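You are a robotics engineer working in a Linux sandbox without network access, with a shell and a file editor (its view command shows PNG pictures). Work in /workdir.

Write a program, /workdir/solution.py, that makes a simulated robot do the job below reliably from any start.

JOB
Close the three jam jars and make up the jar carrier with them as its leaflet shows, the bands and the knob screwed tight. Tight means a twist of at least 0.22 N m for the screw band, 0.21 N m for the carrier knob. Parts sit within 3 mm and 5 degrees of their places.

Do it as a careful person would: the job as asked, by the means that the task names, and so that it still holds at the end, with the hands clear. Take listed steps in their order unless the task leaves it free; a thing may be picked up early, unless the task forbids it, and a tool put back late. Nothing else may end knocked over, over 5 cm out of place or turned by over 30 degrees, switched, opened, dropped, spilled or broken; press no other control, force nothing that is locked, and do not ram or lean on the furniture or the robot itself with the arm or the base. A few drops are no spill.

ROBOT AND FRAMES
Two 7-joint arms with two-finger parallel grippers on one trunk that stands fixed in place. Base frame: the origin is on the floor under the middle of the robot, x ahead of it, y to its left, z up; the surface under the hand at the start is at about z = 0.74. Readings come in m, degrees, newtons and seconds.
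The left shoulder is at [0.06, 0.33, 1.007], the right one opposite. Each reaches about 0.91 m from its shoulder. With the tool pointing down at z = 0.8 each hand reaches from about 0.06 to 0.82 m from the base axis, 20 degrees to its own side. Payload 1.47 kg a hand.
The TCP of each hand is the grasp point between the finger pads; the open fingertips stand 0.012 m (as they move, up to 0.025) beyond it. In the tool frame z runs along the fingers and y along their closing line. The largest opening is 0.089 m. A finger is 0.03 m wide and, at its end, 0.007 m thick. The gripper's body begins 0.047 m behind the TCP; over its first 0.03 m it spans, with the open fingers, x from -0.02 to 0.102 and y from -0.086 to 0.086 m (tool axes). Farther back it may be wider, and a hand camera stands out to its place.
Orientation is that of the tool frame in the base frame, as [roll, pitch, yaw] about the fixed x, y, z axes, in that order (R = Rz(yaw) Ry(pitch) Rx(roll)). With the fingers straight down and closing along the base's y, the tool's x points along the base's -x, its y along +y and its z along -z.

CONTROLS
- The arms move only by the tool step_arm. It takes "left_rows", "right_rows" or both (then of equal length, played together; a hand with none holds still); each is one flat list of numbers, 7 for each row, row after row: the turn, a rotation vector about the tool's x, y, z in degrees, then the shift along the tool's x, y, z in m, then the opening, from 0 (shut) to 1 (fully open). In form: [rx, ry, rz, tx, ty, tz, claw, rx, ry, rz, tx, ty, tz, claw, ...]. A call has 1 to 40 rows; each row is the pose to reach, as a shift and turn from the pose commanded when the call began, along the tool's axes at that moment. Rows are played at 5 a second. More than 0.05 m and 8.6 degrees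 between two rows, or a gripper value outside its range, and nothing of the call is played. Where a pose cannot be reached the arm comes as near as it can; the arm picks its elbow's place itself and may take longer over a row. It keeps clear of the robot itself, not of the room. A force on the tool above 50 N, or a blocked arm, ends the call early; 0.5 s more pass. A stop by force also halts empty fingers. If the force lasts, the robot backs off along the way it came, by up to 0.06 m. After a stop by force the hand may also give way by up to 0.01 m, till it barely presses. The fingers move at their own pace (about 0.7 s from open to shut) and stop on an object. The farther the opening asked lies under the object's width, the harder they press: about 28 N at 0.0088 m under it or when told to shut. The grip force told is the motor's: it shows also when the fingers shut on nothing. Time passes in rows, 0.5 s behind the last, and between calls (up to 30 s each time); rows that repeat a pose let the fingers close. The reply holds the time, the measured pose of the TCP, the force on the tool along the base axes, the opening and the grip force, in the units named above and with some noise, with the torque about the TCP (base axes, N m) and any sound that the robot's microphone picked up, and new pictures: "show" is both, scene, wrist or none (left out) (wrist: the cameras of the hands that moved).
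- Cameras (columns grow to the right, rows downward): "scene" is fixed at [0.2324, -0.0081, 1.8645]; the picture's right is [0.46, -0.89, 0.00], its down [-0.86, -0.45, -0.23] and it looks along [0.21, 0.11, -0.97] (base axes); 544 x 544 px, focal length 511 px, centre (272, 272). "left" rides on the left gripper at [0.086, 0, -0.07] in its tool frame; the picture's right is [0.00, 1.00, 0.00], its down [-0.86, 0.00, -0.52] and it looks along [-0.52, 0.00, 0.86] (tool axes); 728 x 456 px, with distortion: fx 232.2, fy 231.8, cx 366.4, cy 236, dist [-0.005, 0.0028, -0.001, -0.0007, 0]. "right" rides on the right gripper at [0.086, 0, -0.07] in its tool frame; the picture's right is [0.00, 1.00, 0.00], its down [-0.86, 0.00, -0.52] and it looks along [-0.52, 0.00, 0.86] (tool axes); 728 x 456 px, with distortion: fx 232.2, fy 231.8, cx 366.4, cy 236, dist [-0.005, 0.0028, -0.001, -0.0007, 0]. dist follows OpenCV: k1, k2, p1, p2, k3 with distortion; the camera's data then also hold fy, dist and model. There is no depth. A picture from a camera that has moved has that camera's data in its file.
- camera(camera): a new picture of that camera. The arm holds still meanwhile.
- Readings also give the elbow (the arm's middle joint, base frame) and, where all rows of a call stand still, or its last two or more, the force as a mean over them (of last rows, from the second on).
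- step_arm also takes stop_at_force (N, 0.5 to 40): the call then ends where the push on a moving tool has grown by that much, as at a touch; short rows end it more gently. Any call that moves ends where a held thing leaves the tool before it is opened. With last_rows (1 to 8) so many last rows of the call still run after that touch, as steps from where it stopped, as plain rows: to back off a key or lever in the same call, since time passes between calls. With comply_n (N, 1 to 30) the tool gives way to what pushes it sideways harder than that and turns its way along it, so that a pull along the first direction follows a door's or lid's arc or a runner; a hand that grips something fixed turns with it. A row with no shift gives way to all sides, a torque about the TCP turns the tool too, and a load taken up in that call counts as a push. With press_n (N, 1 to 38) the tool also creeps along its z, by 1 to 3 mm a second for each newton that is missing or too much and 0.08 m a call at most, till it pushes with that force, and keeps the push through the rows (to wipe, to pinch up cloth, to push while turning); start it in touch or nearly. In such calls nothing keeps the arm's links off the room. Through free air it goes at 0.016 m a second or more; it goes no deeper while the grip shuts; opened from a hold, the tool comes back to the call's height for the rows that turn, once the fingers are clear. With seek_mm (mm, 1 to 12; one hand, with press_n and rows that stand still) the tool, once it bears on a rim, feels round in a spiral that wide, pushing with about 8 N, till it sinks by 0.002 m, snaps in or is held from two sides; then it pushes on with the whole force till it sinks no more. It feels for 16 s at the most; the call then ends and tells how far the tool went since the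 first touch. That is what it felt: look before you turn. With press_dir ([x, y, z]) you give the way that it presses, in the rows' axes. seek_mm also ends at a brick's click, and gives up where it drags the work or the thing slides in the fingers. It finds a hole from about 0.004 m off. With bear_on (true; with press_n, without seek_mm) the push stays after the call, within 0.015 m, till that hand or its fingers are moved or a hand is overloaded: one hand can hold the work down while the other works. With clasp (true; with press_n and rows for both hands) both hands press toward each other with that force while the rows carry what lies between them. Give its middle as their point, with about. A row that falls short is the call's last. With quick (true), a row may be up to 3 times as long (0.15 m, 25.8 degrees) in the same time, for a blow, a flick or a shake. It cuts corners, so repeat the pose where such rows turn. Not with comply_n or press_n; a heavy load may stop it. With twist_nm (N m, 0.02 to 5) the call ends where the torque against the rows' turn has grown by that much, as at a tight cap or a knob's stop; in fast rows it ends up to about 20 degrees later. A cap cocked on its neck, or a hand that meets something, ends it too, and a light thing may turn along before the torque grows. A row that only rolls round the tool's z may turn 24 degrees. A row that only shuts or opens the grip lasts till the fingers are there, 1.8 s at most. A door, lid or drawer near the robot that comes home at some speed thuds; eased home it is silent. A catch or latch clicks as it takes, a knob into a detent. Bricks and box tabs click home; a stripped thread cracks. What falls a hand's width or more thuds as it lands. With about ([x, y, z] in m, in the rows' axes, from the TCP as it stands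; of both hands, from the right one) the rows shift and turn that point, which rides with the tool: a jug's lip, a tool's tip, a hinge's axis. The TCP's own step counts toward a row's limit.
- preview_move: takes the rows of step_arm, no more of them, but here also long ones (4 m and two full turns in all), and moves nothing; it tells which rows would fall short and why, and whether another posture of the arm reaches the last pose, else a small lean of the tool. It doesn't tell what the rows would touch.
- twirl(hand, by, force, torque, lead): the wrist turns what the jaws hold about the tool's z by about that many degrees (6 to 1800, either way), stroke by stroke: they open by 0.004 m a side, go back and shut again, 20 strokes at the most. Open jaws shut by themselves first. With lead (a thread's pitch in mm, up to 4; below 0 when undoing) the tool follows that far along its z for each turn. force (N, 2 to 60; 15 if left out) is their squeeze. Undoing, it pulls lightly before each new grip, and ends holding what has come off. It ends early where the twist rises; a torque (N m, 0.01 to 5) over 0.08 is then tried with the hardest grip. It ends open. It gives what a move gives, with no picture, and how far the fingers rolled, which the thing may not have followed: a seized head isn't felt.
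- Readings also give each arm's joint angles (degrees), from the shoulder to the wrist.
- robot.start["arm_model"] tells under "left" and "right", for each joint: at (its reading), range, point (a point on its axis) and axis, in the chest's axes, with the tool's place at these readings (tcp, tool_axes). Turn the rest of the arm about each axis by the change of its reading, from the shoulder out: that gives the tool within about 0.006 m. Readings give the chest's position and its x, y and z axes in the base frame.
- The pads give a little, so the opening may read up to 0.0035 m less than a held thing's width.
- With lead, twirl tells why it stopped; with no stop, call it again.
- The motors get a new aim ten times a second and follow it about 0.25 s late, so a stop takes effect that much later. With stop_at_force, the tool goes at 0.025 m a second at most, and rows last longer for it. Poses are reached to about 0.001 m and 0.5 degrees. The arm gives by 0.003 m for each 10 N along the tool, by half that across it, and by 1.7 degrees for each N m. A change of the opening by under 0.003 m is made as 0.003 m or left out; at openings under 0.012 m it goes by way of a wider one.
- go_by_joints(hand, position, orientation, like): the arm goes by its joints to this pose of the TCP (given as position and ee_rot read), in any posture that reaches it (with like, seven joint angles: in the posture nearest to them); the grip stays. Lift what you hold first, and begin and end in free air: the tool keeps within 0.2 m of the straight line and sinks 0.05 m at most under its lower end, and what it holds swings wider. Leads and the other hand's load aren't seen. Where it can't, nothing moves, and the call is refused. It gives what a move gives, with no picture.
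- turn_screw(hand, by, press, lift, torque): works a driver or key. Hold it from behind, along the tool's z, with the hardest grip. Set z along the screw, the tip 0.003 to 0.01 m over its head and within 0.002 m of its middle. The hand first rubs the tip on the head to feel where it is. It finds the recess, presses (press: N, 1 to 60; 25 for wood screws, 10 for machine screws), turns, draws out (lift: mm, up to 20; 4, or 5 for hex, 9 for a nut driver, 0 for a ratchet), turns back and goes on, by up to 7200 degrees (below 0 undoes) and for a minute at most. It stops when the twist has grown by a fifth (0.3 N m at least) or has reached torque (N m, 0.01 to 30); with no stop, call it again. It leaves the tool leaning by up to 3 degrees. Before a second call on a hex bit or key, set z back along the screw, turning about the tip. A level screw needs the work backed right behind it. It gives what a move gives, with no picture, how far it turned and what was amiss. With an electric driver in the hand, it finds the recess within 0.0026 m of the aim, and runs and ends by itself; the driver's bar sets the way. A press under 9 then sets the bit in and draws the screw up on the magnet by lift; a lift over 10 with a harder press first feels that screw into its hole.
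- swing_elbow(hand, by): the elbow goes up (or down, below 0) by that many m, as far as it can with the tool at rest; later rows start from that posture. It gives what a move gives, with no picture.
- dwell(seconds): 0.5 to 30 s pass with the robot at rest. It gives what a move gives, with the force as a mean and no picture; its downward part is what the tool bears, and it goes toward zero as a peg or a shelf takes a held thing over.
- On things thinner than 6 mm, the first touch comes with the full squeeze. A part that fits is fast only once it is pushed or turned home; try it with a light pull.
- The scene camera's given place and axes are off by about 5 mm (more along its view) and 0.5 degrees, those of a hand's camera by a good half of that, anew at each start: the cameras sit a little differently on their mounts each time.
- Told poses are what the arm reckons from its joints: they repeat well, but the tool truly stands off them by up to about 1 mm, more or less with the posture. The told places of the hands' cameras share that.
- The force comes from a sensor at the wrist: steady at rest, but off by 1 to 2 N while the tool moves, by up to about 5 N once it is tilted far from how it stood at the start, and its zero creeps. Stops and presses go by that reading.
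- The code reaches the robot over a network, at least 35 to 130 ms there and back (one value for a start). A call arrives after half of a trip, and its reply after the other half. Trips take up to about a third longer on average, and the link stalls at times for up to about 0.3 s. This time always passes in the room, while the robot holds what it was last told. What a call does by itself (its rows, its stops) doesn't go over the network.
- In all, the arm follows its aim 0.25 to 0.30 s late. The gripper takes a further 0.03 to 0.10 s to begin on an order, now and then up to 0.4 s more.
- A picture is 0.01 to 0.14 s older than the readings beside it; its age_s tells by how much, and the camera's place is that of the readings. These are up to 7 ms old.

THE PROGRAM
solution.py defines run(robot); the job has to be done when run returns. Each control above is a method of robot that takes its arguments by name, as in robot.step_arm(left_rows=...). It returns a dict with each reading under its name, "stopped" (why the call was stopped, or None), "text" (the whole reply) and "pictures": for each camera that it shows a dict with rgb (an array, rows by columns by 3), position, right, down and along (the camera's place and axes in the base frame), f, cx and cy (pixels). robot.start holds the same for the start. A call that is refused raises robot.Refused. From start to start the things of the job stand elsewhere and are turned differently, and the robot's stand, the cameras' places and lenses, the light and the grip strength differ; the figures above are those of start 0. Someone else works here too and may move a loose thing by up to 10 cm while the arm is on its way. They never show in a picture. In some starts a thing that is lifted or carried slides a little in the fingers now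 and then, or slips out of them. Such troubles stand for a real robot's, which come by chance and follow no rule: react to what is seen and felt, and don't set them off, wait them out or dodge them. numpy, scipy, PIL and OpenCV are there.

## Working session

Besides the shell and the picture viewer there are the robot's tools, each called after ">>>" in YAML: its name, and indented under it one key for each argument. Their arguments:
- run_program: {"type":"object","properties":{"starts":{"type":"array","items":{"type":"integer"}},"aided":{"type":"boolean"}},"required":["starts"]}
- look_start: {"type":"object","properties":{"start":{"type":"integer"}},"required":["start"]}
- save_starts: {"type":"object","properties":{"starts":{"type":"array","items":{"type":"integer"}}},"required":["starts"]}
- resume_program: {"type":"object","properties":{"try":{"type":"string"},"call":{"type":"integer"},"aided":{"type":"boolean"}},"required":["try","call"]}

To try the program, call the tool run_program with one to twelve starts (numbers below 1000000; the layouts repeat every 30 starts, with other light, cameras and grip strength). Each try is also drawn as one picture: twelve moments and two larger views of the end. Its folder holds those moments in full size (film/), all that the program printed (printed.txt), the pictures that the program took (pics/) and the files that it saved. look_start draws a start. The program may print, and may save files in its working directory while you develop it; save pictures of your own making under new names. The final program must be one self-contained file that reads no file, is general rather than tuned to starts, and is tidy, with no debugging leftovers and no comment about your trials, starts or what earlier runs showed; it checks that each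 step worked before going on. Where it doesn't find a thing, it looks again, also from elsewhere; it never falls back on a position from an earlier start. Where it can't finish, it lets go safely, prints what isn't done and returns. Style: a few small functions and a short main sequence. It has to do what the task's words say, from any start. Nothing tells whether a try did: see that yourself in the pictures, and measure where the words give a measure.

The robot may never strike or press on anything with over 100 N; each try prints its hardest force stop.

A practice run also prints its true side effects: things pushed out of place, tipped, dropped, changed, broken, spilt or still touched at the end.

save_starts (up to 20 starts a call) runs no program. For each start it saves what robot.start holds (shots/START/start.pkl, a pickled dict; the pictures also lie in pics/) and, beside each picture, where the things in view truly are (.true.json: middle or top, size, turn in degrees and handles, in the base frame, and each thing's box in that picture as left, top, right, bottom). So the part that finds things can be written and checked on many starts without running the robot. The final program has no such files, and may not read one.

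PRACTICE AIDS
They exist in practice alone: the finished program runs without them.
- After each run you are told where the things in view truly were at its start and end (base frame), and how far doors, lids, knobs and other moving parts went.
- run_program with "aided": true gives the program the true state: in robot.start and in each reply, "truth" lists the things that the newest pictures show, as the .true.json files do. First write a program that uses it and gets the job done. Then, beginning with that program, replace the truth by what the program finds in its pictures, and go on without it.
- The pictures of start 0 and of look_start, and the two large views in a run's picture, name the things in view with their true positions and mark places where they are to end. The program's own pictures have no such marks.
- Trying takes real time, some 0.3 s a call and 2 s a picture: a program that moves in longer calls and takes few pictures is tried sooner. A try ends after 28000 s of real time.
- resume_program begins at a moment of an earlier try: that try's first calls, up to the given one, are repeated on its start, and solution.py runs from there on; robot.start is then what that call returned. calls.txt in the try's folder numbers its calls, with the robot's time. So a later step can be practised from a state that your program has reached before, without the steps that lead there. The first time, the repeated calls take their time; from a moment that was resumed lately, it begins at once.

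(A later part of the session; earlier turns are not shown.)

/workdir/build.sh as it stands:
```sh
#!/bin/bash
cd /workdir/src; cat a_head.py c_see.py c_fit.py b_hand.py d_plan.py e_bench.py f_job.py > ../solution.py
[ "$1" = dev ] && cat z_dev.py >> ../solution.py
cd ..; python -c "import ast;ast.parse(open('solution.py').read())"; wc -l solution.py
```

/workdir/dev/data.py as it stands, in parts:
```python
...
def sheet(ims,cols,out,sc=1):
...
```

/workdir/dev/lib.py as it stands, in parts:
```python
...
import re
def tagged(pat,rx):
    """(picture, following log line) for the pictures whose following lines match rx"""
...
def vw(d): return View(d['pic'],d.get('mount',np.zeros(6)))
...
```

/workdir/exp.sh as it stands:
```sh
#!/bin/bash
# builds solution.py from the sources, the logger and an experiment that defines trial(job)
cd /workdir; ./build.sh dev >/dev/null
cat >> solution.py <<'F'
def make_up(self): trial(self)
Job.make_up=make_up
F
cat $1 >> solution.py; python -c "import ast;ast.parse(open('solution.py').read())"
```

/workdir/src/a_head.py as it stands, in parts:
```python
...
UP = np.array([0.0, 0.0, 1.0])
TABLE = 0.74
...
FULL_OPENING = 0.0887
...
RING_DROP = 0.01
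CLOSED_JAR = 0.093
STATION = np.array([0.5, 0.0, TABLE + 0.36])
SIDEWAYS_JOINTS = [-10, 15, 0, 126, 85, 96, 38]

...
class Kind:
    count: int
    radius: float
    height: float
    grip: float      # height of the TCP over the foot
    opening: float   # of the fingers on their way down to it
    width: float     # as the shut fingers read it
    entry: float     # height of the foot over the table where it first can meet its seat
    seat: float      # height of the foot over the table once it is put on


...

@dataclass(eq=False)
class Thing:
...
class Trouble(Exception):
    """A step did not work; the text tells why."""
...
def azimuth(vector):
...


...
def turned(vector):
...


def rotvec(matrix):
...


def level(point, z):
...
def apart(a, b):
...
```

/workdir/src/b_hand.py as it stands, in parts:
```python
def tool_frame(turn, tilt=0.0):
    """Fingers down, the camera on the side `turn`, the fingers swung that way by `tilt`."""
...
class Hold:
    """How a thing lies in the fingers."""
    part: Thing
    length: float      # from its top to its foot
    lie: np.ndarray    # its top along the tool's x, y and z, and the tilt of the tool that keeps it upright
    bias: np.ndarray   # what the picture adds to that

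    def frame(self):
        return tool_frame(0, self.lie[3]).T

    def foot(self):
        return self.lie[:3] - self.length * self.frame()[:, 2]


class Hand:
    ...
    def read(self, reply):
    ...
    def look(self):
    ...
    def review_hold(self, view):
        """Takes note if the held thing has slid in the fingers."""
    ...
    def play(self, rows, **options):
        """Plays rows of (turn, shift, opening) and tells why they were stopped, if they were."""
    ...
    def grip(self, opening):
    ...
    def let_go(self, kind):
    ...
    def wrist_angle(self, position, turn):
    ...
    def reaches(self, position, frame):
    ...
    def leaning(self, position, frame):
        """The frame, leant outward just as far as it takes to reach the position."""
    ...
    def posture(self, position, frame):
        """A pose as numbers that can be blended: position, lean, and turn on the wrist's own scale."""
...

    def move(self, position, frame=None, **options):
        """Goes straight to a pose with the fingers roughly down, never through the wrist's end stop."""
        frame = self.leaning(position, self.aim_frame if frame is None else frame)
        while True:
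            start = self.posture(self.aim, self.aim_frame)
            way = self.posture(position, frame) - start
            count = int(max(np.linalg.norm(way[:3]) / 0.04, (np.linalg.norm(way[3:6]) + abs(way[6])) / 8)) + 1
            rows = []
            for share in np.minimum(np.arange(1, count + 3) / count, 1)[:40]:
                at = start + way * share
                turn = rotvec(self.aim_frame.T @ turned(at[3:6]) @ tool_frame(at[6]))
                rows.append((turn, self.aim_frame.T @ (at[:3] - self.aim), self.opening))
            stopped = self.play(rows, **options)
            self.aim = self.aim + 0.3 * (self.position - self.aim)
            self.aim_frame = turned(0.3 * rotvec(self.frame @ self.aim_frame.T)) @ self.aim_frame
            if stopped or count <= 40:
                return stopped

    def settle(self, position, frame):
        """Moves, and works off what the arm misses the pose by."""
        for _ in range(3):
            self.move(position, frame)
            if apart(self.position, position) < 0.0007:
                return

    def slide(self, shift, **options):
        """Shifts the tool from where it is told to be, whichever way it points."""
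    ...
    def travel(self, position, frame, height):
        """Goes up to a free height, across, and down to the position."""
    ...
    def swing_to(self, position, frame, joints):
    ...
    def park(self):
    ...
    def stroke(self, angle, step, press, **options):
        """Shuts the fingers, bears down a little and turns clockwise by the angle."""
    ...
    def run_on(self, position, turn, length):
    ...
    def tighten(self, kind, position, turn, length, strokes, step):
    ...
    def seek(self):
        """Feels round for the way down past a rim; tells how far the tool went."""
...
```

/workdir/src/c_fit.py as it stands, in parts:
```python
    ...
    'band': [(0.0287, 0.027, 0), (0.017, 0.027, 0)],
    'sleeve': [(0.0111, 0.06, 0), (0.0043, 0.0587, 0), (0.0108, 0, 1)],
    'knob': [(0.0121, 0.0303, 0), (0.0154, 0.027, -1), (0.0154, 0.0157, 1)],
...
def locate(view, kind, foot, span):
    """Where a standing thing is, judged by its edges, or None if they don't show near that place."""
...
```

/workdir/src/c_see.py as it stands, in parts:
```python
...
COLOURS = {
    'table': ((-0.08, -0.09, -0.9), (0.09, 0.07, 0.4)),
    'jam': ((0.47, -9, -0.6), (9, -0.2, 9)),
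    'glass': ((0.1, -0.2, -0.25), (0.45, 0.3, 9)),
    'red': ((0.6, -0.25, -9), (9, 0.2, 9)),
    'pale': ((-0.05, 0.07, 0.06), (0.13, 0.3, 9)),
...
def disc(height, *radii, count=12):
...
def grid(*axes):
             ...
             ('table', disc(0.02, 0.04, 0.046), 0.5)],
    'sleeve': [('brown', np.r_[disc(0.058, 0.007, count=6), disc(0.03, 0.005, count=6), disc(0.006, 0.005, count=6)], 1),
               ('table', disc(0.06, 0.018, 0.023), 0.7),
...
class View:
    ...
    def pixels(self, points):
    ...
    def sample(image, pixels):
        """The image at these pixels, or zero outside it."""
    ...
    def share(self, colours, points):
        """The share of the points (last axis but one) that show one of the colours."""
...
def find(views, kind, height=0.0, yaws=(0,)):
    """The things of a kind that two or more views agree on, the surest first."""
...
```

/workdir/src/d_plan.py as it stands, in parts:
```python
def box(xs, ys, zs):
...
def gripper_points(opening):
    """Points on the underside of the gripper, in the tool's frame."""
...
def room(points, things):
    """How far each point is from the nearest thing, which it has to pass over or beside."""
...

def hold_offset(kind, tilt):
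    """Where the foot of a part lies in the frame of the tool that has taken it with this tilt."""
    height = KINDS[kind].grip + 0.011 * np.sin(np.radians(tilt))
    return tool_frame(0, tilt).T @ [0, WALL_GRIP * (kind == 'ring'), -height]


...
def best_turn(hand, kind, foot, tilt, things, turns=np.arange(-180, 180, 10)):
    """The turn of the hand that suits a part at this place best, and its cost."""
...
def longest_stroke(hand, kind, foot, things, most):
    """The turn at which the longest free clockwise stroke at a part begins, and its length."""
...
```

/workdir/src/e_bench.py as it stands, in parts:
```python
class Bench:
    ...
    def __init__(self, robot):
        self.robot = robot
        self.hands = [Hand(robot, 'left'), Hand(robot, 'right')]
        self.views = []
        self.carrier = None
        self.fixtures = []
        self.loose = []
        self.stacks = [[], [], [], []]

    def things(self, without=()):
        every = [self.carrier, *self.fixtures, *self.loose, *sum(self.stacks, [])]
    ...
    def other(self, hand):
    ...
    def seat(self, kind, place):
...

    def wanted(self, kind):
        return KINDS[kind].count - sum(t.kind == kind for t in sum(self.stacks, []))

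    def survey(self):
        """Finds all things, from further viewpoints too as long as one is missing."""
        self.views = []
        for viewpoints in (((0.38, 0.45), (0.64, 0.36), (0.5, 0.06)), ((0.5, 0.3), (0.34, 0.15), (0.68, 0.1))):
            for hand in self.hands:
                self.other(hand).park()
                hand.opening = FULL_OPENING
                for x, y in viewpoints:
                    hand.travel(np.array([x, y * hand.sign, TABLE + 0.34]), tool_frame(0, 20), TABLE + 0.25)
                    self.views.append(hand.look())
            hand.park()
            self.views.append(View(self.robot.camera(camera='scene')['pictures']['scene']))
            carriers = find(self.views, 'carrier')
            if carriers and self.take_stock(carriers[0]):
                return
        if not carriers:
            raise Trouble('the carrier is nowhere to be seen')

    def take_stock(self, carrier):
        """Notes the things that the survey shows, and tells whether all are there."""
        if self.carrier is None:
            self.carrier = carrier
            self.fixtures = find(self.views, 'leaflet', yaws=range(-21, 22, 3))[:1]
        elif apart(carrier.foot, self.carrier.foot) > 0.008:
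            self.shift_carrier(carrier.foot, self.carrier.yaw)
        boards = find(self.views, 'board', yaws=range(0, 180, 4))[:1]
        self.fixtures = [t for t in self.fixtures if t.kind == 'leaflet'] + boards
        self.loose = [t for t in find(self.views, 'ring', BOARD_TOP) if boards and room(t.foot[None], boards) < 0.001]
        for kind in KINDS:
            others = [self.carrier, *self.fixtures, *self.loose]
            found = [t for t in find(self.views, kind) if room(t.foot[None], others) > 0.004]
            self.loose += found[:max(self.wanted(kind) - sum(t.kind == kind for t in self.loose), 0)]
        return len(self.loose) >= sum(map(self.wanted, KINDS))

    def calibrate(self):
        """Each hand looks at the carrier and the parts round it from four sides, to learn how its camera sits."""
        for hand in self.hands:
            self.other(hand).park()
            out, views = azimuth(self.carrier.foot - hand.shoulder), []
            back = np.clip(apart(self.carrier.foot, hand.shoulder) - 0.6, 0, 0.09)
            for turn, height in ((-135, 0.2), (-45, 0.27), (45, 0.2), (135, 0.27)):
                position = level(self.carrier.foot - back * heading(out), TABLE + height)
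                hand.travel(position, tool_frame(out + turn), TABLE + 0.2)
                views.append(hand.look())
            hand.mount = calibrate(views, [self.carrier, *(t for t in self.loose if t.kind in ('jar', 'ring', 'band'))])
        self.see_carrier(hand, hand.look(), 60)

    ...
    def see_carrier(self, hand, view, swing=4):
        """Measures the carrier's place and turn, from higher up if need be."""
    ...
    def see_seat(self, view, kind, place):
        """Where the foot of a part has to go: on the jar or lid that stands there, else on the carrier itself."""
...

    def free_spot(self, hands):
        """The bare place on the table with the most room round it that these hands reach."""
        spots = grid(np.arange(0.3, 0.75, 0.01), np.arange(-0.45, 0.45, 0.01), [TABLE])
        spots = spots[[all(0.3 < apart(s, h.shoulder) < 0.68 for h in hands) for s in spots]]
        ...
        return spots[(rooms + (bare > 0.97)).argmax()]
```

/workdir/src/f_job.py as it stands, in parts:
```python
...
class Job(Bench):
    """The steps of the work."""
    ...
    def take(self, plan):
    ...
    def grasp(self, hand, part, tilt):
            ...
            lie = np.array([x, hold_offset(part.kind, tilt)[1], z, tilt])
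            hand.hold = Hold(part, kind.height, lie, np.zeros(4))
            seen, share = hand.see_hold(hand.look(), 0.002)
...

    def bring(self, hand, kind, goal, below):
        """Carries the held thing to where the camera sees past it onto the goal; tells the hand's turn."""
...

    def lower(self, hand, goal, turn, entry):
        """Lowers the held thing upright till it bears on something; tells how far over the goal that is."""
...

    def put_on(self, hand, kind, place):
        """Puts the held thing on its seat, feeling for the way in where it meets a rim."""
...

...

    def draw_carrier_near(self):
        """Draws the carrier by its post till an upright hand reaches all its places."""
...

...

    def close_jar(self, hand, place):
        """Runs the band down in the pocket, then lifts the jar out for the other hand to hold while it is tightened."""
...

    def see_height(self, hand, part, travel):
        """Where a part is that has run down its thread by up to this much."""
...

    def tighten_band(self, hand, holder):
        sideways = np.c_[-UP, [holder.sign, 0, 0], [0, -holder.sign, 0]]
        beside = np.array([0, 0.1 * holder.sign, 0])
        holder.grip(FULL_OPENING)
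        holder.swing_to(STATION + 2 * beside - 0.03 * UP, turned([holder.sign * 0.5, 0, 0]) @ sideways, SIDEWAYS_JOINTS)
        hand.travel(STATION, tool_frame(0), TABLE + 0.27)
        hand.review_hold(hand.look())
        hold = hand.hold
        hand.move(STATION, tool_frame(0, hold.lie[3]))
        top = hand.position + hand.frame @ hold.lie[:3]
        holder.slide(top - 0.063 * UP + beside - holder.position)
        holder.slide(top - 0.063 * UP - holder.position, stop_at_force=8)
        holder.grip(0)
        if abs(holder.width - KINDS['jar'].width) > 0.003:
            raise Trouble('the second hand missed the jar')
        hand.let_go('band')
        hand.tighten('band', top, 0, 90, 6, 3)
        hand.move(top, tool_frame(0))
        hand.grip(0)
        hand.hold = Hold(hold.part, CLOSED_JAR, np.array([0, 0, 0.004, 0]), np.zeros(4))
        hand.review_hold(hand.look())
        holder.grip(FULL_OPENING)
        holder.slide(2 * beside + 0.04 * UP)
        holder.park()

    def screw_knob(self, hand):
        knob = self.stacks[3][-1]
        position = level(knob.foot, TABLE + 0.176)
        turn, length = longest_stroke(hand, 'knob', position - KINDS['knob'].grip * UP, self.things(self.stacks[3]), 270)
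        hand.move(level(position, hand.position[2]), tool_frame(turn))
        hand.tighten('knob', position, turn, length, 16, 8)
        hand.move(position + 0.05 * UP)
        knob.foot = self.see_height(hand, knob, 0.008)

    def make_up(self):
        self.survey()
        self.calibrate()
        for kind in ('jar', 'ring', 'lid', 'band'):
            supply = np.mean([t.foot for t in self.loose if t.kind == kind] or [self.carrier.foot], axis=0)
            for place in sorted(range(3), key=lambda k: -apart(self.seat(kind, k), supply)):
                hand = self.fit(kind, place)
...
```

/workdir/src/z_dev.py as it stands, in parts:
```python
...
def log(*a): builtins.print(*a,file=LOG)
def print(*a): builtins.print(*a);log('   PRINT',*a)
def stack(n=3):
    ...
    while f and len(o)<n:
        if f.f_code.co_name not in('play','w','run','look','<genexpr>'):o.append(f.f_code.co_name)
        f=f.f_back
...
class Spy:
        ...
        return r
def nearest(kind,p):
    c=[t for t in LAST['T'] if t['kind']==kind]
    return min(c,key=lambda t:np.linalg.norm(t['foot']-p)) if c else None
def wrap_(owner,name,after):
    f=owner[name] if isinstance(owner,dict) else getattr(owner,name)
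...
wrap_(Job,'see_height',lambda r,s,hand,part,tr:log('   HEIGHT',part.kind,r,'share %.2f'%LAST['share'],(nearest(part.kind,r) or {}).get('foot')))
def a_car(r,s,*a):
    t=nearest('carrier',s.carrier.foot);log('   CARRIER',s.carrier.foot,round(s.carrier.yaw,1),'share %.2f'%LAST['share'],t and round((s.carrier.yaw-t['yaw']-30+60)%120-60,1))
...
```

```bash
cd /workdir && cat > exp/drop2.py <<'E'
def tru(job,hand,kind,p):
    hand.look();t=nearest(kind,p);return t
def trial(job):
    hand=job.hands[0];hand.opening=0
    p0=hand.position.copy();R=hand.frame.copy()
    foot=level(p0,0.748)
    for h,off in ((0.14,0),(0.18,0)):
        hand.move(p0+0.03*UP,R);hand.settle(p0+h*UP+off*R[:,0],R)
        hand.grip(0.06)
        hand.grip(0.07)
        t=tru(job,hand,'jar',foot);print(h,off,t['foot'],t['tilt'])
        if t['tilt']>3 or apart(t['foot'],foot)>0.004: return
        hand.settle(level(t['foot'],p0[2]),R);hand.grip(0)
    hand.move(p0+0.04*UP,R)
    at=np.array([0.5,-0.03,0.0])
    for h,tilt in ((0.08,0),(0.08,3),(0.08,6),(0.12,3),(0.08,10),(0.08,15)):
        hand.move(level(hand.position,0.88),tool_frame(0));hand.move(level(at,0.88));hand.move(level(at,0.829+h),tool_frame(0,tilt))
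        hand.grip(0.06)
        hand.grip(0.08)
        t=tru(job,hand,'jar',level(at,0.74));print('table',h,tilt,t['foot'],t['tilt'])
        if t['tilt']>3: return
        hand.move(level(t['foot'],0.9),tool_frame(0));hand.settle(level(t['foot'],0.829),tool_frame(0));hand.grip(0)
def run(robot):
    job=Job(Spy(robot));trial(job)
E
./exp.sh exp/drop2.py
```

```text
(no output)
```

>>> resume_program:
  try: "021_start41"
  call: 260
  aided: true

```text
start 41: the program ran to its end; ended at 551 s after 69 calls; force stops 0; side effects: jc band2 is still touched; picture: runs/025_start41/film.png
truly, at the start (base frame, m): jar carrier middle [0.561, 0.12, 0.813], turned -92.0 degrees; glass-top jar middle [0.53, 0.502, 0.782], turned 41.0 degrees; sealing ring middle [0.495, -0.108, 0.756], turned -87.0 degrees; glass disc lid middle [0.365, -0.061, 0.746], turned -84.0 degrees; glass-top jar middle [0.417, 0.296, 0.782], turned 163.0 degrees; sealing ring middle [0.499, -0.19, 0.756], turned -87.0 degrees; glass disc lid middle [0.718, -0.076, 0.746], turned -168.0 degrees; glass-top jar middle [0.42, 0.399, 0.782], turned 173.0 degrees; sealing ring middle [0.503, -0.272, 0.756], turned -87.0 degrees; glass disc lid middle [0.601, -0.035, 0.746], turned -79.0 degrees; wooden sleeve middle [0.771, -0.175, 0.77], turned 97.0 degrees; screw band middle [0.66, 0.293, 0.753], turned -179.0 degrees; screw band middle [0.725, 0.146, 0.753], turned -125.0 degrees; screw band middle [0.575, 0.362, 0.753], turned -1.0 degrees; carrier knob middle [0.575, -0.21, 0.755], turned -6.0 degrees; ribbed drying board middle [0.499, -0.19, 0.747], turned -87.0 degrees
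truly, at the end (base frame, m): jar carrier middle [0.561, 0.12, 0.813], turned -92.0 degrees; glass-top jar middle [0.595, 0.172, 0.79], turned 81.0 degrees; sealing ring middle [0.596, 0.171, 0.824], turned -61.0 degrees; glass disc lid middle [0.596, 0.171, 0.832], turned -14.0 degrees; glass-top jar middle [0.499, 0.121, 0.79], turned -7.0 degrees; glass disc lid middle [0.518, -0.03, 0.824], turned -178.0 degrees; glass-top jar middle [0.518, -0.029, 0.782], turned 135.0 degrees; sealing ring middle [0.5, 0.121, 0.824], turned -125.0 degrees; glass disc lid middle [0.5, 0.121, 0.832], turned -150.0 degrees; wooden sleeve middle [0.771, -0.175, 0.77], turned 97.0 degrees; screw band middle [0.66, 0.293, 0.753], turned -179.0 degrees; screw band middle [0.725, 0.146, 0.753], turned -125.0 degrees; screw band middle [0.518, -0.029, 0.82], turned -83.0 degrees; carrier knob middle [0.575, -0.21, 0.755], turned -6.0 degrees; ribbed drying board middle [0.499, -0.191, 0.747], turned -87.0 degrees; jar carrier leaflet middle [0.888, 0.094, 0.873], turned -91.0 degrees
0.14 0 [0.591 0.064 0.748] 0
0.18 0 [0.591 0.065 0.748] 0
table 0.08 0 [ 0.501 -0.03   0.74 ] 0
table 0.08 3 [ 0.503 -0.031  0.74 ] 0
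table 0.08 6 [ 0.507 -0.03   0.74 ] 0
table 0.12 3 [ 0.504 -0.031  0.74 ] 0
table 0.08 10 [ 0.511 -0.03   0.74 ] 0
table 0.08 15 [ 0.518 -0.029  0.74 ] 0
```

```bash
cd /workdir && cp -r src old/src_021 && python - <<'E'
import re
def sub(f,a,b,n=1):
    s=open(f).read();assert s.count(a)>=1,(f,a);open(f,'w').write(s.replace(a,b) if n==0 else s.replace(a,b,n))
f='src/a_head.py'
sub(f,'''CLOSED_JAR = 0.093
STATION = np.array([0.5, 0.0, TABLE + 0.36])
''','''CLEARANCE = 0.015
''')
s=open(f).read()
a=s.index('    entry: float');b=s.index('@dataclass(eq=False)')
s=s[:a]+'''    hover: float     # height of the foot over the table while the camera looks past it onto its seat
    entry: float     # the same where it first can meet its seat
    seat: float      # the same once it is put on


KINDS = {
    'closed jar': Kind(0, 0.029, 0.093, 0.097, 0.070, 0.0565, 0.041, 0.026, 0.008),
    'jar': Kind(3, 0.029, 0.084, 0.060, 0.072, 0.0577, 0.041, 0.026, 0.008),
    'ring': Kind(3, 0.0245, 0.004, 0.025, 0.022, 0.0108, 0.107, 0.092, 0.092),
    'lid': Kind(3, 0.0245, 0.012, 0.0245, 0.062, 0.0483, 0.127, 0.092, 0.086),
    'band': Kind(3, 0.0285, 0.027, 0.035, 0.070, 0.0565, 0.133, 0.098, 0.080),
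    'sleeve': Kind(1, 0.011, 0.060, 0.060, 0.036, 0.0213, 0.162, 0.147, 0.075),
    'knob': Kind(1, 0.016, 0.030, 0.038, 0.046, 0.0312, 0.162, 0.147, 0.142),
}


'''+s[b:]
open(f,'w').write(s)
sub('src/c_fit.py','''    'sleeve': [(0.0111''','''    'closed jar': [(0.0287, 0.093, 0), (0.017, 0.093, 0)],
    'sleeve': [(0.0111''')
f='src/b_hand.py'
sub(f,'''    length: float      # from its top to its foot
''','')
sub(f,'self.lie[:3] - self.length * self.frame()[:, 2]','self.lie[:3] - KINDS[self.part.kind].height * self.frame()[:, 2]')
s=open(f).read()
a=s.index('    def move(self');b=s.index('    def settle(')
s=s[:a]+'''    def follow(self, poses, step=0.04, **options):
        """Passes through poses with the fingers roughly down, never through the wrist's end stop."""
        path = [self.posture(self.aim, self.aim_frame)]
        for position, frame in poses:
            goal = self.posture(position, self.leaning(position, frame))
            way = goal - path[-1]
            count = int(max(np.linalg.norm(way[:3]) / step, (np.linalg.norm(way[3:6]) + abs(way[6])) / 8)) + 1
            path += list(np.linspace(path[-1], goal, count + 1)[1:])
        path = path[1:] + 2 * path[-1:]
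        for first in range(0, len(path), 40):
            back = self.aim_frame.T
            rows = [(rotvec(back @ turned(at[3:6]) @ tool_frame(at[6])), back @ (at[:3] - self.aim), self.opening)
                    for at in path[first:first + 40]]
            stopped = self.play(rows, **options)
            self.aim = self.aim + 0.3 * (self.position - self.aim)
            self.aim_frame = turned(0.3 * rotvec(self.frame @ self.aim_frame.T)) @ self.aim_frame
            if stopped:
                return stopped

    def move(self, position, frame=None, **options):
        return self.follow([(position, self.aim_frame if frame is None else frame)], **options)

'''+s[b:]
open(f,'w').write(s)
E
python - <<'E'
import sys;sys.path.insert(0,'/workdir/dev')
from lib import *
L=tagged('021_start4[1-4] 021_start46',r'LOC band check_seated')
ims=[]
for d,l in L:
    v=vw(d);b=[t for t in d['truth'] if t['kind']=='band' and t['foot'][2]>0.8 and t['foot'][2]<0.817]
    for t in b[:1]:
        f=t['foot']-0.066*UP
        print([ (c,round(float(v.share(c,f+disc(0.09,0.004,0.011))),2)) for c in COLOURS if v.share(c,f+disc(0.09,0.004,0.011))>0.05], v.sample(v.tint,v.pixels(f+disc(0.09,0.004,0.011))).mean(0), v.share('gold shine',f+disc(0.093,0.021,0.025)))
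    ims.append(d['pic']['rgb'][80:400,160:560])
sheet(ims[::3][:9],3,'/workdir/t.png')
E
```

```text
[('glass', 0.22), ('pale', 0.83), ('glare', 0.18), ('steel', 0.18), ('paper', 0.18)] [0.079 0.145 0.313] 0.75
[('pale', 1.0)] [0.08  0.132 0.228] 1.0
[('pale', 1.0)] [0.072 0.136 0.255] 1.0
[('glass', 0.07), ('pale', 0.97)] [0.065 0.123 0.181] 1.0
[('glass', 0.09), ('pale', 0.94)] [0.064 0.117 0.174] 1.0
[('glass', 0.12), ('pale', 0.88), ('glare', 0.18), ('steel', 0.12), ('paper', 0.12)] [0.067 0.151 0.351] 0.9166666666666666
[('pale', 1.0)] [0.075 0.147 0.263] 1.0
[('pale', 1.0)] [0.074 0.149 0.275] 0.9921568627450981
[('pale', 1.0)] [0.044 0.15  0.194] 1.0
[('pale', 1.0)] [0.042 0.155 0.194] 1.0
[('glass', 0.67), ('pale', 0.46), ('glare', 0.6), ('steel', 0.6), ('paper', 0.6)] [0.136 0.142 0.415] 0.6259803921568627
[('pale', 1.0)] [0.085 0.121 0.2  ] 1.0
[('pale', 1.0)] [0.084 0.119 0.2  ] 0.9980392156862745
[('pale', 1.0)] [0.045 0.119 0.136] 1.0
[('pale', 1.0)] [0.06  0.116 0.172] 0.8001633986928104
[('pale', 1.0), ('glare', 0.43)] [0.072 0.133 0.33 ] 1.0
[('glass', 0.13), ('pale', 0.94)] [0.074 0.126 0.271] 1.0
[('glass', 0.12), ('pale', 0.88), ('glare', 0.19), ('steel', 0.12), ('paper', 0.12)] [0.084 0.142 0.347] 0.7916666666666666
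[('pale', 1.0)] [0.05  0.132 0.254] 1.0
[('pale', 1.0)] [0.05  0.134 0.258] 1.0
[('glass', 0.31), ('pale', 0.79), ('glare', 0.33), ('steel', 0.23), ('paper', 0.23)] [0.085 0.174 0.395] 0.6666666666666666
[('pale', 1.0)] [0.073 0.149 0.28 ] 1.0
[('pale', 1.0)] [0.07  0.153 0.273] 1.0
[('glass', 0.08), ('pale', 0.89)] [0.072 0.089 0.192] 1.0
[('pale', 0.96)] [0.053 0.133 0.203] 1.0
```

View /workdir/t.png

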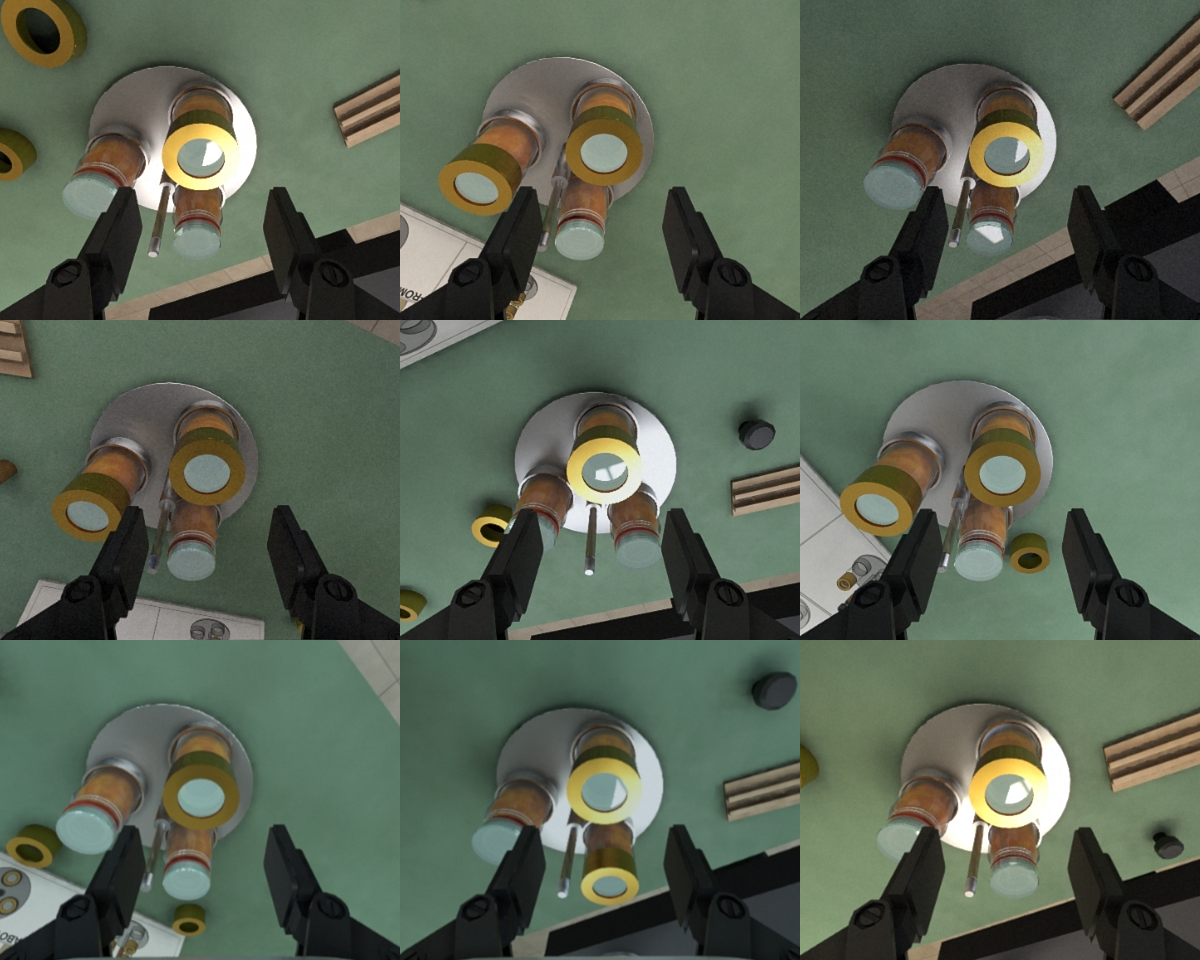

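```bash
cd /workdir && python - <<'E'
def sub(f,a,b,n=1):
    s=open(f).read();assert s.count(a)>=1,(f,a);open(f,'w').write(s.replace(a,b) if n==0 else s.replace(a,b,n))
def between(f,a,b,new):
    s=open(f).read();i=s.index(a);j=s.index(b,i) if b else len(s);open(f,'w').write(s[:i]+new+s[j:])
sub('src/c_see.py',"""    'sleeve': [('brown'""","""    'closed jar': [('gold shine', disc(0.093, 0.021, 0.025), 0.9),
                   ('pale glare', disc(0.09, 0.004, 0.011, count=6), 0.9)],
    'sleeve': [('brown'""")
sub('src/b_hand.py','''@dataclass
class Hold''','''def level_frame(way):
    """Fingers level and pointing this way, the camera under them."""
    return tool_frame(way + 180, -90)


@dataclass
class Hold''')
f='src/d_plan.py'
sub(f,'''def hold_offset(''','''def headroom(clouds, things):
    """How far each cloud of points has to be raised to clear the things."""
    rises = np.zeros(len(clouds))
    for step in 0.2 / 2 ** np.arange(1, 7):
        raised = clouds + (rises + step)[:, None, None] * UP
        rises += step * (room(raised.reshape(-1, 3), things).reshape(len(clouds), -1).min(axis=1) < CLEARANCE)
    return rises


def hold_offset(''')
f='src/e_bench.py'
sub(f,'''        self.stacks = [[], [], [], []]
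''','''        self.stacks = [[], [], [], []]
        self.wanted = {name: kind.count for name, kind in KINDS.items()}
''')
between(f,'    def wanted(self','    def survey(','')
between(f,"        for kind in KINDS:\n            others","    def calibrate(",'''        for kind in filter(self.wanted.get, KINDS):
            others = self.things([self.carrier] * (kind == 'closed jar'))
            found = [t for t in find(self.views, kind) if room(t.foot[None], others) > 0.004]
            self.loose += found[:max(self.wanted[kind] - sum(t.kind == kind for t in self.loose), 0)]
        for part in self.loose:
            part.foot[2] += KINDS['jar'].seat * (apart(part.foot, self.carrier.foot) < 0.1)
        return len(self.loose) >= sum(self.wanted.values())

''')
between(f,'    def free_spot(',None,'''    def bare(self, spots, *radii):
        """The share of bare table round each spot."""
        return np.max([view.share('table', spots[:, None] + disc(0, *radii, count=6)) for view in self.views], axis=0)

    def free_spots(self, hands, pitch=0.01):
        """The places on the table that these hands reach, and the room round each; the roomiest come first."""
        spots = grid(np.arange(0.3, 0.75, pitch), np.arange(-0.45, 0.45, pitch), [TABLE])
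        spots = spots[[all(0.3 < apart(s, h.shoulder) < 0.67 for h in hands) for s in spots]]
        rooms = np.minimum(room(spots, self.things()), 0.09) - (self.bare(spots, 0.02, 0.045) < 0.95)
        order = np.argsort(abs(spots[:, 0] - 0.5) / 50 - rooms)
        return spots[order], rooms[order]

    def route(self, hand, start, goal):
        """A curve over the table between two points that keeps to bare ground as far as it can."""
        share = np.linspace(0, 1, 31)[:, None]
        bows = grid(*[np.linspace(-0.24, 0.24, 7)] * 2, [0])
        curves = level(start, TABLE) + share * level(goal - start, 0) + 3 * share * (1 - share) * (
            (1 - share) * bows[:, None, None] + share * bows[None, :, None])
        points = curves.reshape(-1, 3)
        far = np.linalg.norm((points - hand.shoulder)[:, :2], axis=1)
        risk = 1 + 3 * (1 - self.bare(points, 0.04)) + 2 * (room(points, self.things()) < 0.05)
        risk += 8 * (np.linalg.norm(points - self.carrier.foot, axis=1) < 0.125)
        risk += 50 * ((far < 0.26) | (far > max(0.68, apart(start, hand.shoulder), apart(goal, hand.shoulder))))
        curves, risk = curves.reshape(-1, len(share), 3), risk.reshape(-1, len(share))
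        return curves[np.sum(np.linalg.norm(np.diff(curves, axis=1), axis=2) * risk[:, 1:], axis=1).argmin()]

    def station(self, hand, holder):
        """Where the holder can take a jar from the hand, low over bare table, and the holder's frame for it."""
        body = np.r_[box((0.102, 0.102), (-0.025, 0.025), np.arange(-0.24, -0.03, 0.03))[::3],
                     grid([0.06], np.linspace(-0.08, 0.08, 5), np.arange(-0.45, 0.03, 0.03))]
        spots, rooms = self.free_spots([hand], 0.03)
        poses = [(spot + 0.117 * UP, level_frame(azimuth(spot - holder.shoulder) - holder.sign * swing))
                 for spot in spots[rooms >= min(rooms[0], 0.06)] for swing in (25, 45, 65)]
        poses = [(p, f) for p, f in poses if all(holder.reaches(p - back * f[:, 2], f) for back in (0, 0.13, 0.26))]
        if not poses:
            raise Trouble('there is no place where both hands can work on the jar')
        rises = headroom(np.array([p + body @ f.T for p, f in poses]), self.things())
        best = np.argmin(rises + [0.4 * apart(p, hand.position) + 0.02 * abs(f[0, 2]) for p, f in poses])
        return poses[best][0] + rises[best] * UP, poses[best][1]
''')
f='src/f_job.py'
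sub(f,'hand.hold = Hold(part, kind.height, lie, np.zeros(4))','hand.hold = Hold(part, lie, np.zeros(4))')
between(f,'    def bring(','    def lower(','''    def carry(self, hand, goal, turn):
        """Carries the held thing upright till its foot is at the goal, never higher than it has to be."""
        hold, kind = hand.hold, KINDS[hand.hold.part.kind]
        feet = self.route(hand, hand.position + hand.frame @ hold.foot(), goal) + CLEARANCE * UP
        ends = (hand.position, azimuth(hand.frame[:, 1]) + 90), (goal, turn)
        turns = np.linspace(*(azimuth(p - hand.shoulder) + hand.wrist_angle(p, t) for p, t in ends), len(feet))
        frames = np.array([tool_frame(t, hold.lie[3]) for t in turns])
        positions = feet - frames @ hold.foot()
        body = np.r_[gripper_points(hand.width)[::2], hold.foot() + disc(0, kind.radius) @ hold.frame().T]
        rises = headroom(positions[:, None] + body @ frames.swapaxes(1, 2), self.things())
        rises = np.max(rises * (np.linalg.norm(feet[:, None] - feet, axis=2) < 0.04), axis=1)
        positions[:, 2] += rises
        end = goal - frames[-1] @ hold.foot()
        positions = [level(hand.position, positions[0, 2]), *positions, level(end, max(end[2], positions[-1, 2]))]
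        hand.follow(zip(positions, [frames[0], *frames, frames[-1]]), step=0.02)
        if hand.position[2] > end[2] + 0.005:
            hand.move(end, frames[-1], stop_at_force=6)

    def bring(self, hand, goal, hover, below):
        """Carries the held thing to this height over the goal; tells the hand's turn."""
        kind = hand.hold.part.kind
        turn, cost = best_turn(hand, kind, goal, hand.hold.lie[3], self.things(below))
        if cost == np.inf:
            raise Trouble(f'this hand cannot bring the {kind} to its place')
        self.carry(hand, level(goal, TABLE + hover), turn)
        return turn

''')
between(f,'    def put_on(','    def draw_carrier_near','''    def put_on(self, hand, place):
        """Puts the held thing on its seat, feeling for the way in where it meets a rim."""
        kind = hand.hold.part.kind
        for _ in range(3):
            expected = self.seat(kind, place)
            turn = self.bring(hand, expected, KINDS[kind].hover, self.stacks[place])
            view = hand.look()
            hand.review_hold(view)
            self.see_carrier(hand, view)
            if apart(self.seat(kind, place), expected) > 0.01:
                continue
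            goal = self.see_seat(view, kind, place)
            short = self.lower(hand, goal, turn, KINDS[kind].entry - KINDS[kind].seat)
            if short > 0.0025 and kind != 'ring':
                shift = hand.seek()
                short, goal = short + shift[2], level(goal + shift, goal[2])
            if short < 0.0025:
                return self.leave(hand, goal)
        raise Trouble(f'the {kind} does not go onto its seat')

    def set_down(self, hand, at):
        """Stands the held thing on the table."""
        turn = self.bring(hand, at, 0.02, [])
        with suppress(Trouble):
            hand.review_hold(hand.look())
        self.lower(hand, at, turn, 0.012)
        self.loose.append(self.leave(hand, at))

    def leave(self, hand, foot):
        """Lets go of the held thing, whose foot is at this place, and draws the hand up off it."""
        part = hand.hold.part
        part.foot = foot
        hand.let_go(part.kind)
        hand.move(level(hand.position, foot[2] + KINDS[part.kind].height + 0.075))
        return part

    def check_seated(self, hand, part):
        view, expected = hand.look(), part.foot - RING_DROP * (part.kind == 'ring') * UP
        feet = (locate(view, part.kind, expected, span) for span in (0.002, 0.004))
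        part.foot = next((f for f in feet if f is not None and apart(f, expected) < 0.005), None)
        if part.foot is None:
            raise Trouble(f'the {part.kind} does not sit in its place')

    def choose(self, kind, place):
        """A plan for bringing a part to its place; the part first goes by way of the table if it has to change hands."""
        for _ in range(3):
            plan = self.plan(kind, self.seat(kind, place), self.stacks[place], kind not in ('jar', 'lid', 'sleeve'))
            if plan:
                return plan
            at = self.free_spots(self.hands)[0][0]
            plan = self.plan(kind, at, [], kind == 'ring')
            if plan:
                self.take(plan)
                self.set_down(plan.hand, at)
        raise Trouble(f'no {kind} is within reach')

    def fit(self, kind, place):
        """Brings a part of this kind to its place; a closed jar has its band tightened on the way."""
        self.draw_carrier_near()
        plan = self.choose(kind, place)
        self.take(plan)
        if kind == 'closed jar':
            self.tighten_band(plan.hand, self.other(plan.hand))
        part = self.put_on(plan.hand, place)
        self.check_seated(plan.hand, part)
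        self.stacks[place].append(part)
        self.wanted[kind] -= 1

    def insist(self, step, *arguments):
        """Does a step; after trouble it empties the hands, looks at everything anew and tries again."""
        for _ in range(3):
            try:
                return step(*arguments)
            except Trouble as trouble:
                print('Looking again:', trouble)
                self.empty_hands()
                self.survey()
        return step(*arguments)

    def empty_hands(self):
        for hand in self.hands:
            if hand.hold:
                with suppress(Trouble):
                    self.set_down(hand, self.free_spots([hand])[0][0])

''')
between(f,'    def close_jar(','    def see_height(','''    def reach_thread(self, place, height, most):
        """Brings the hand with the longest stroke over the topmost part at a place; tells it and its stroke."""
        part, others = self.stacks[place][-1], self.things(self.stacks[place])
        foot = level(part.foot, TABLE + height - KINDS[part.kind].grip)
        strokes = {hand: longest_stroke(hand, part.kind, foot, others, most) for hand in self.hands}
        hand = max(self.hands, key=lambda h: strokes[h][1] * (1 if h.parked else 2))
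        turn, length = strokes[hand]
        if length < 30:
            raise Trouble(f'there is no room to turn the {part.kind}')
        self.other(hand).park()
        hand.opening = KINDS[part.kind].width + 0.01
        hand.travel(level(foot, TABLE + height + 0.07), tool_frame(turn), TABLE + 0.19)
        self.check_seated(hand, part)
        return hand, level(part.foot, TABLE + height), turn, length

    def run_band_down(self, place):
        """Screws the band down as far as it goes with the jar standing free."""
        hand, position, turn, length = self.reach_thread(place, 0.111, 120)
        hand.run_on(position, turn, length)
        self.loose.append(Thing('closed jar', level(position, TABLE + KINDS['jar'].seat)))
        self.stacks[place] = []
        self.wanted['closed jar'] += 1

''')
between(f,'    def tighten_band(','def run(robot)','''    def tighten_band(self, hand, holder):
        """Hands the closed jar to the holder, which has it by its side while the band is tightened, and takes it back."""
        station, frame = self.station(hand, holder)
        way, hold = frame[:, 2], hand.hold
        self.carry(hand, level(station, TABLE + CLEARANCE), 0)
        holder.grip(FULL_OPENING)
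        holder.swing_to(level(station - 0.2 * way, TABLE + 0.31), frame, SIDEWAYS_JOINTS)
        holder.slide(station - 0.1 * way - holder.position)
        hand.review_hold(hand.look())
        upright = tool_frame(0, hold.lie[3])
        hand.settle(station + 0.063 * UP - upright @ hold.lie[:3], upright)
        top = hand.position + hand.frame @ hold.lie[:3]
        holder.slide(top - 0.063 * UP - holder.position, stop_at_force=8)
        holder.grip(0)
        if abs(holder.width - KINDS['jar'].width) > 0.003:
            raise Trouble('the second hand missed the jar')
        hand.let_go('band')
        hand.tighten('band', top, 0, 90, 8, 3)
        hand.move(top, tool_frame(0))
        hand.grip(0)
        hand.hold = Hold(hold.part, np.array([0, 0, 0.004, 0]), np.zeros(4))
        hand.review_hold(hand.look())
        holder.grip(FULL_OPENING)
        holder.slide(-0.1 * way)
        hand.move(level(hand.position, TABLE + CLEARANCE + KINDS['closed jar'].grip))
        holder.slide(level(station - 0.2 * way, TABLE + 0.31) - holder.position)
        holder.park()

    def screw_knob(self):
        hand, position, turn, length = self.reach_thread(3, 0.176, 270)
        hand.tighten('knob', position, turn, length, 16, 8)
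        hand.move(position + 0.05 * UP)
        knob = self.stacks[3][-1]
        knob.foot = self.see_height(hand, knob, 0.008)

    def make_up(self):
        self.survey()
        self.calibrate()
        for kind in ('jar', 'ring', 'lid', 'band'):
            supply = np.mean([t.foot for t in self.loose if t.kind == kind] or [self.carrier.foot], axis=0)
            for place in sorted(range(3), key=lambda k: -apart(self.seat(kind, k), supply)):
                self.insist(self.fit, kind, place)
                if kind == 'band':
                    self.insist(self.run_band_down, place)
                    self.insist(self.fit, 'closed jar', place)
        self.insist(self.fit, 'sleeve', 3)
        self.insist(self.fit, 'knob', 3)
        self.insist(self.screw_knob)


''')
sub(f,'''        part.foot = next((f for f in feet if f is not None and apart(f, expected) < 0.005), None)
        if part.foot is None:
            raise Trouble(f'the {part.kind} does not sit in its place')
''','''        foot = next((f for f in feet if f is not None and apart(f, expected) < 0.005), None)
        if foot is None:
            raise Trouble(f'the {part.kind} does not sit in its place')
        part.foot = foot
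''')
f='src/z_dev.py'
sub(f,'''def nearest(kind,p):
    c=''','''def nearest(kind,p):
    if kind=='closed jar':
        t=nearest('band',p+0.066*UP);return t and dict(t,foot=t['foot']-0.066*UP,centre=t['centre']-0.033*UP)
    c=''')
sub(f,"def a_car(","wrap_(Bench,'station',lambda r,s,h,k:log('   STATION',k.side,r[0],round(azimuth(r[1][:,2]))))\ndef a_car(")
sub(f,"('play','w',","('play','follow','w',")
E
./build.sh dev; python - <<'E'
import sys;sys.path.insert(0,'/workdir/dev')
from lib import *
print(level_frame(-90).round(2),np.c_[-UP,[1,0,0],[0,-1,0]]);print(azimuth(tool_frame(30,20)[:,1])+90)
E
```

```text
1167 solution.py
[[ 0.  1. -0.]
 [ 0. -0. -1.]
 [-1.  0. -0.]] [[-0.  1.  0.]
 [-0.  0. -1.]
 [-1.  0.  0.]]
29.999999999999993
```

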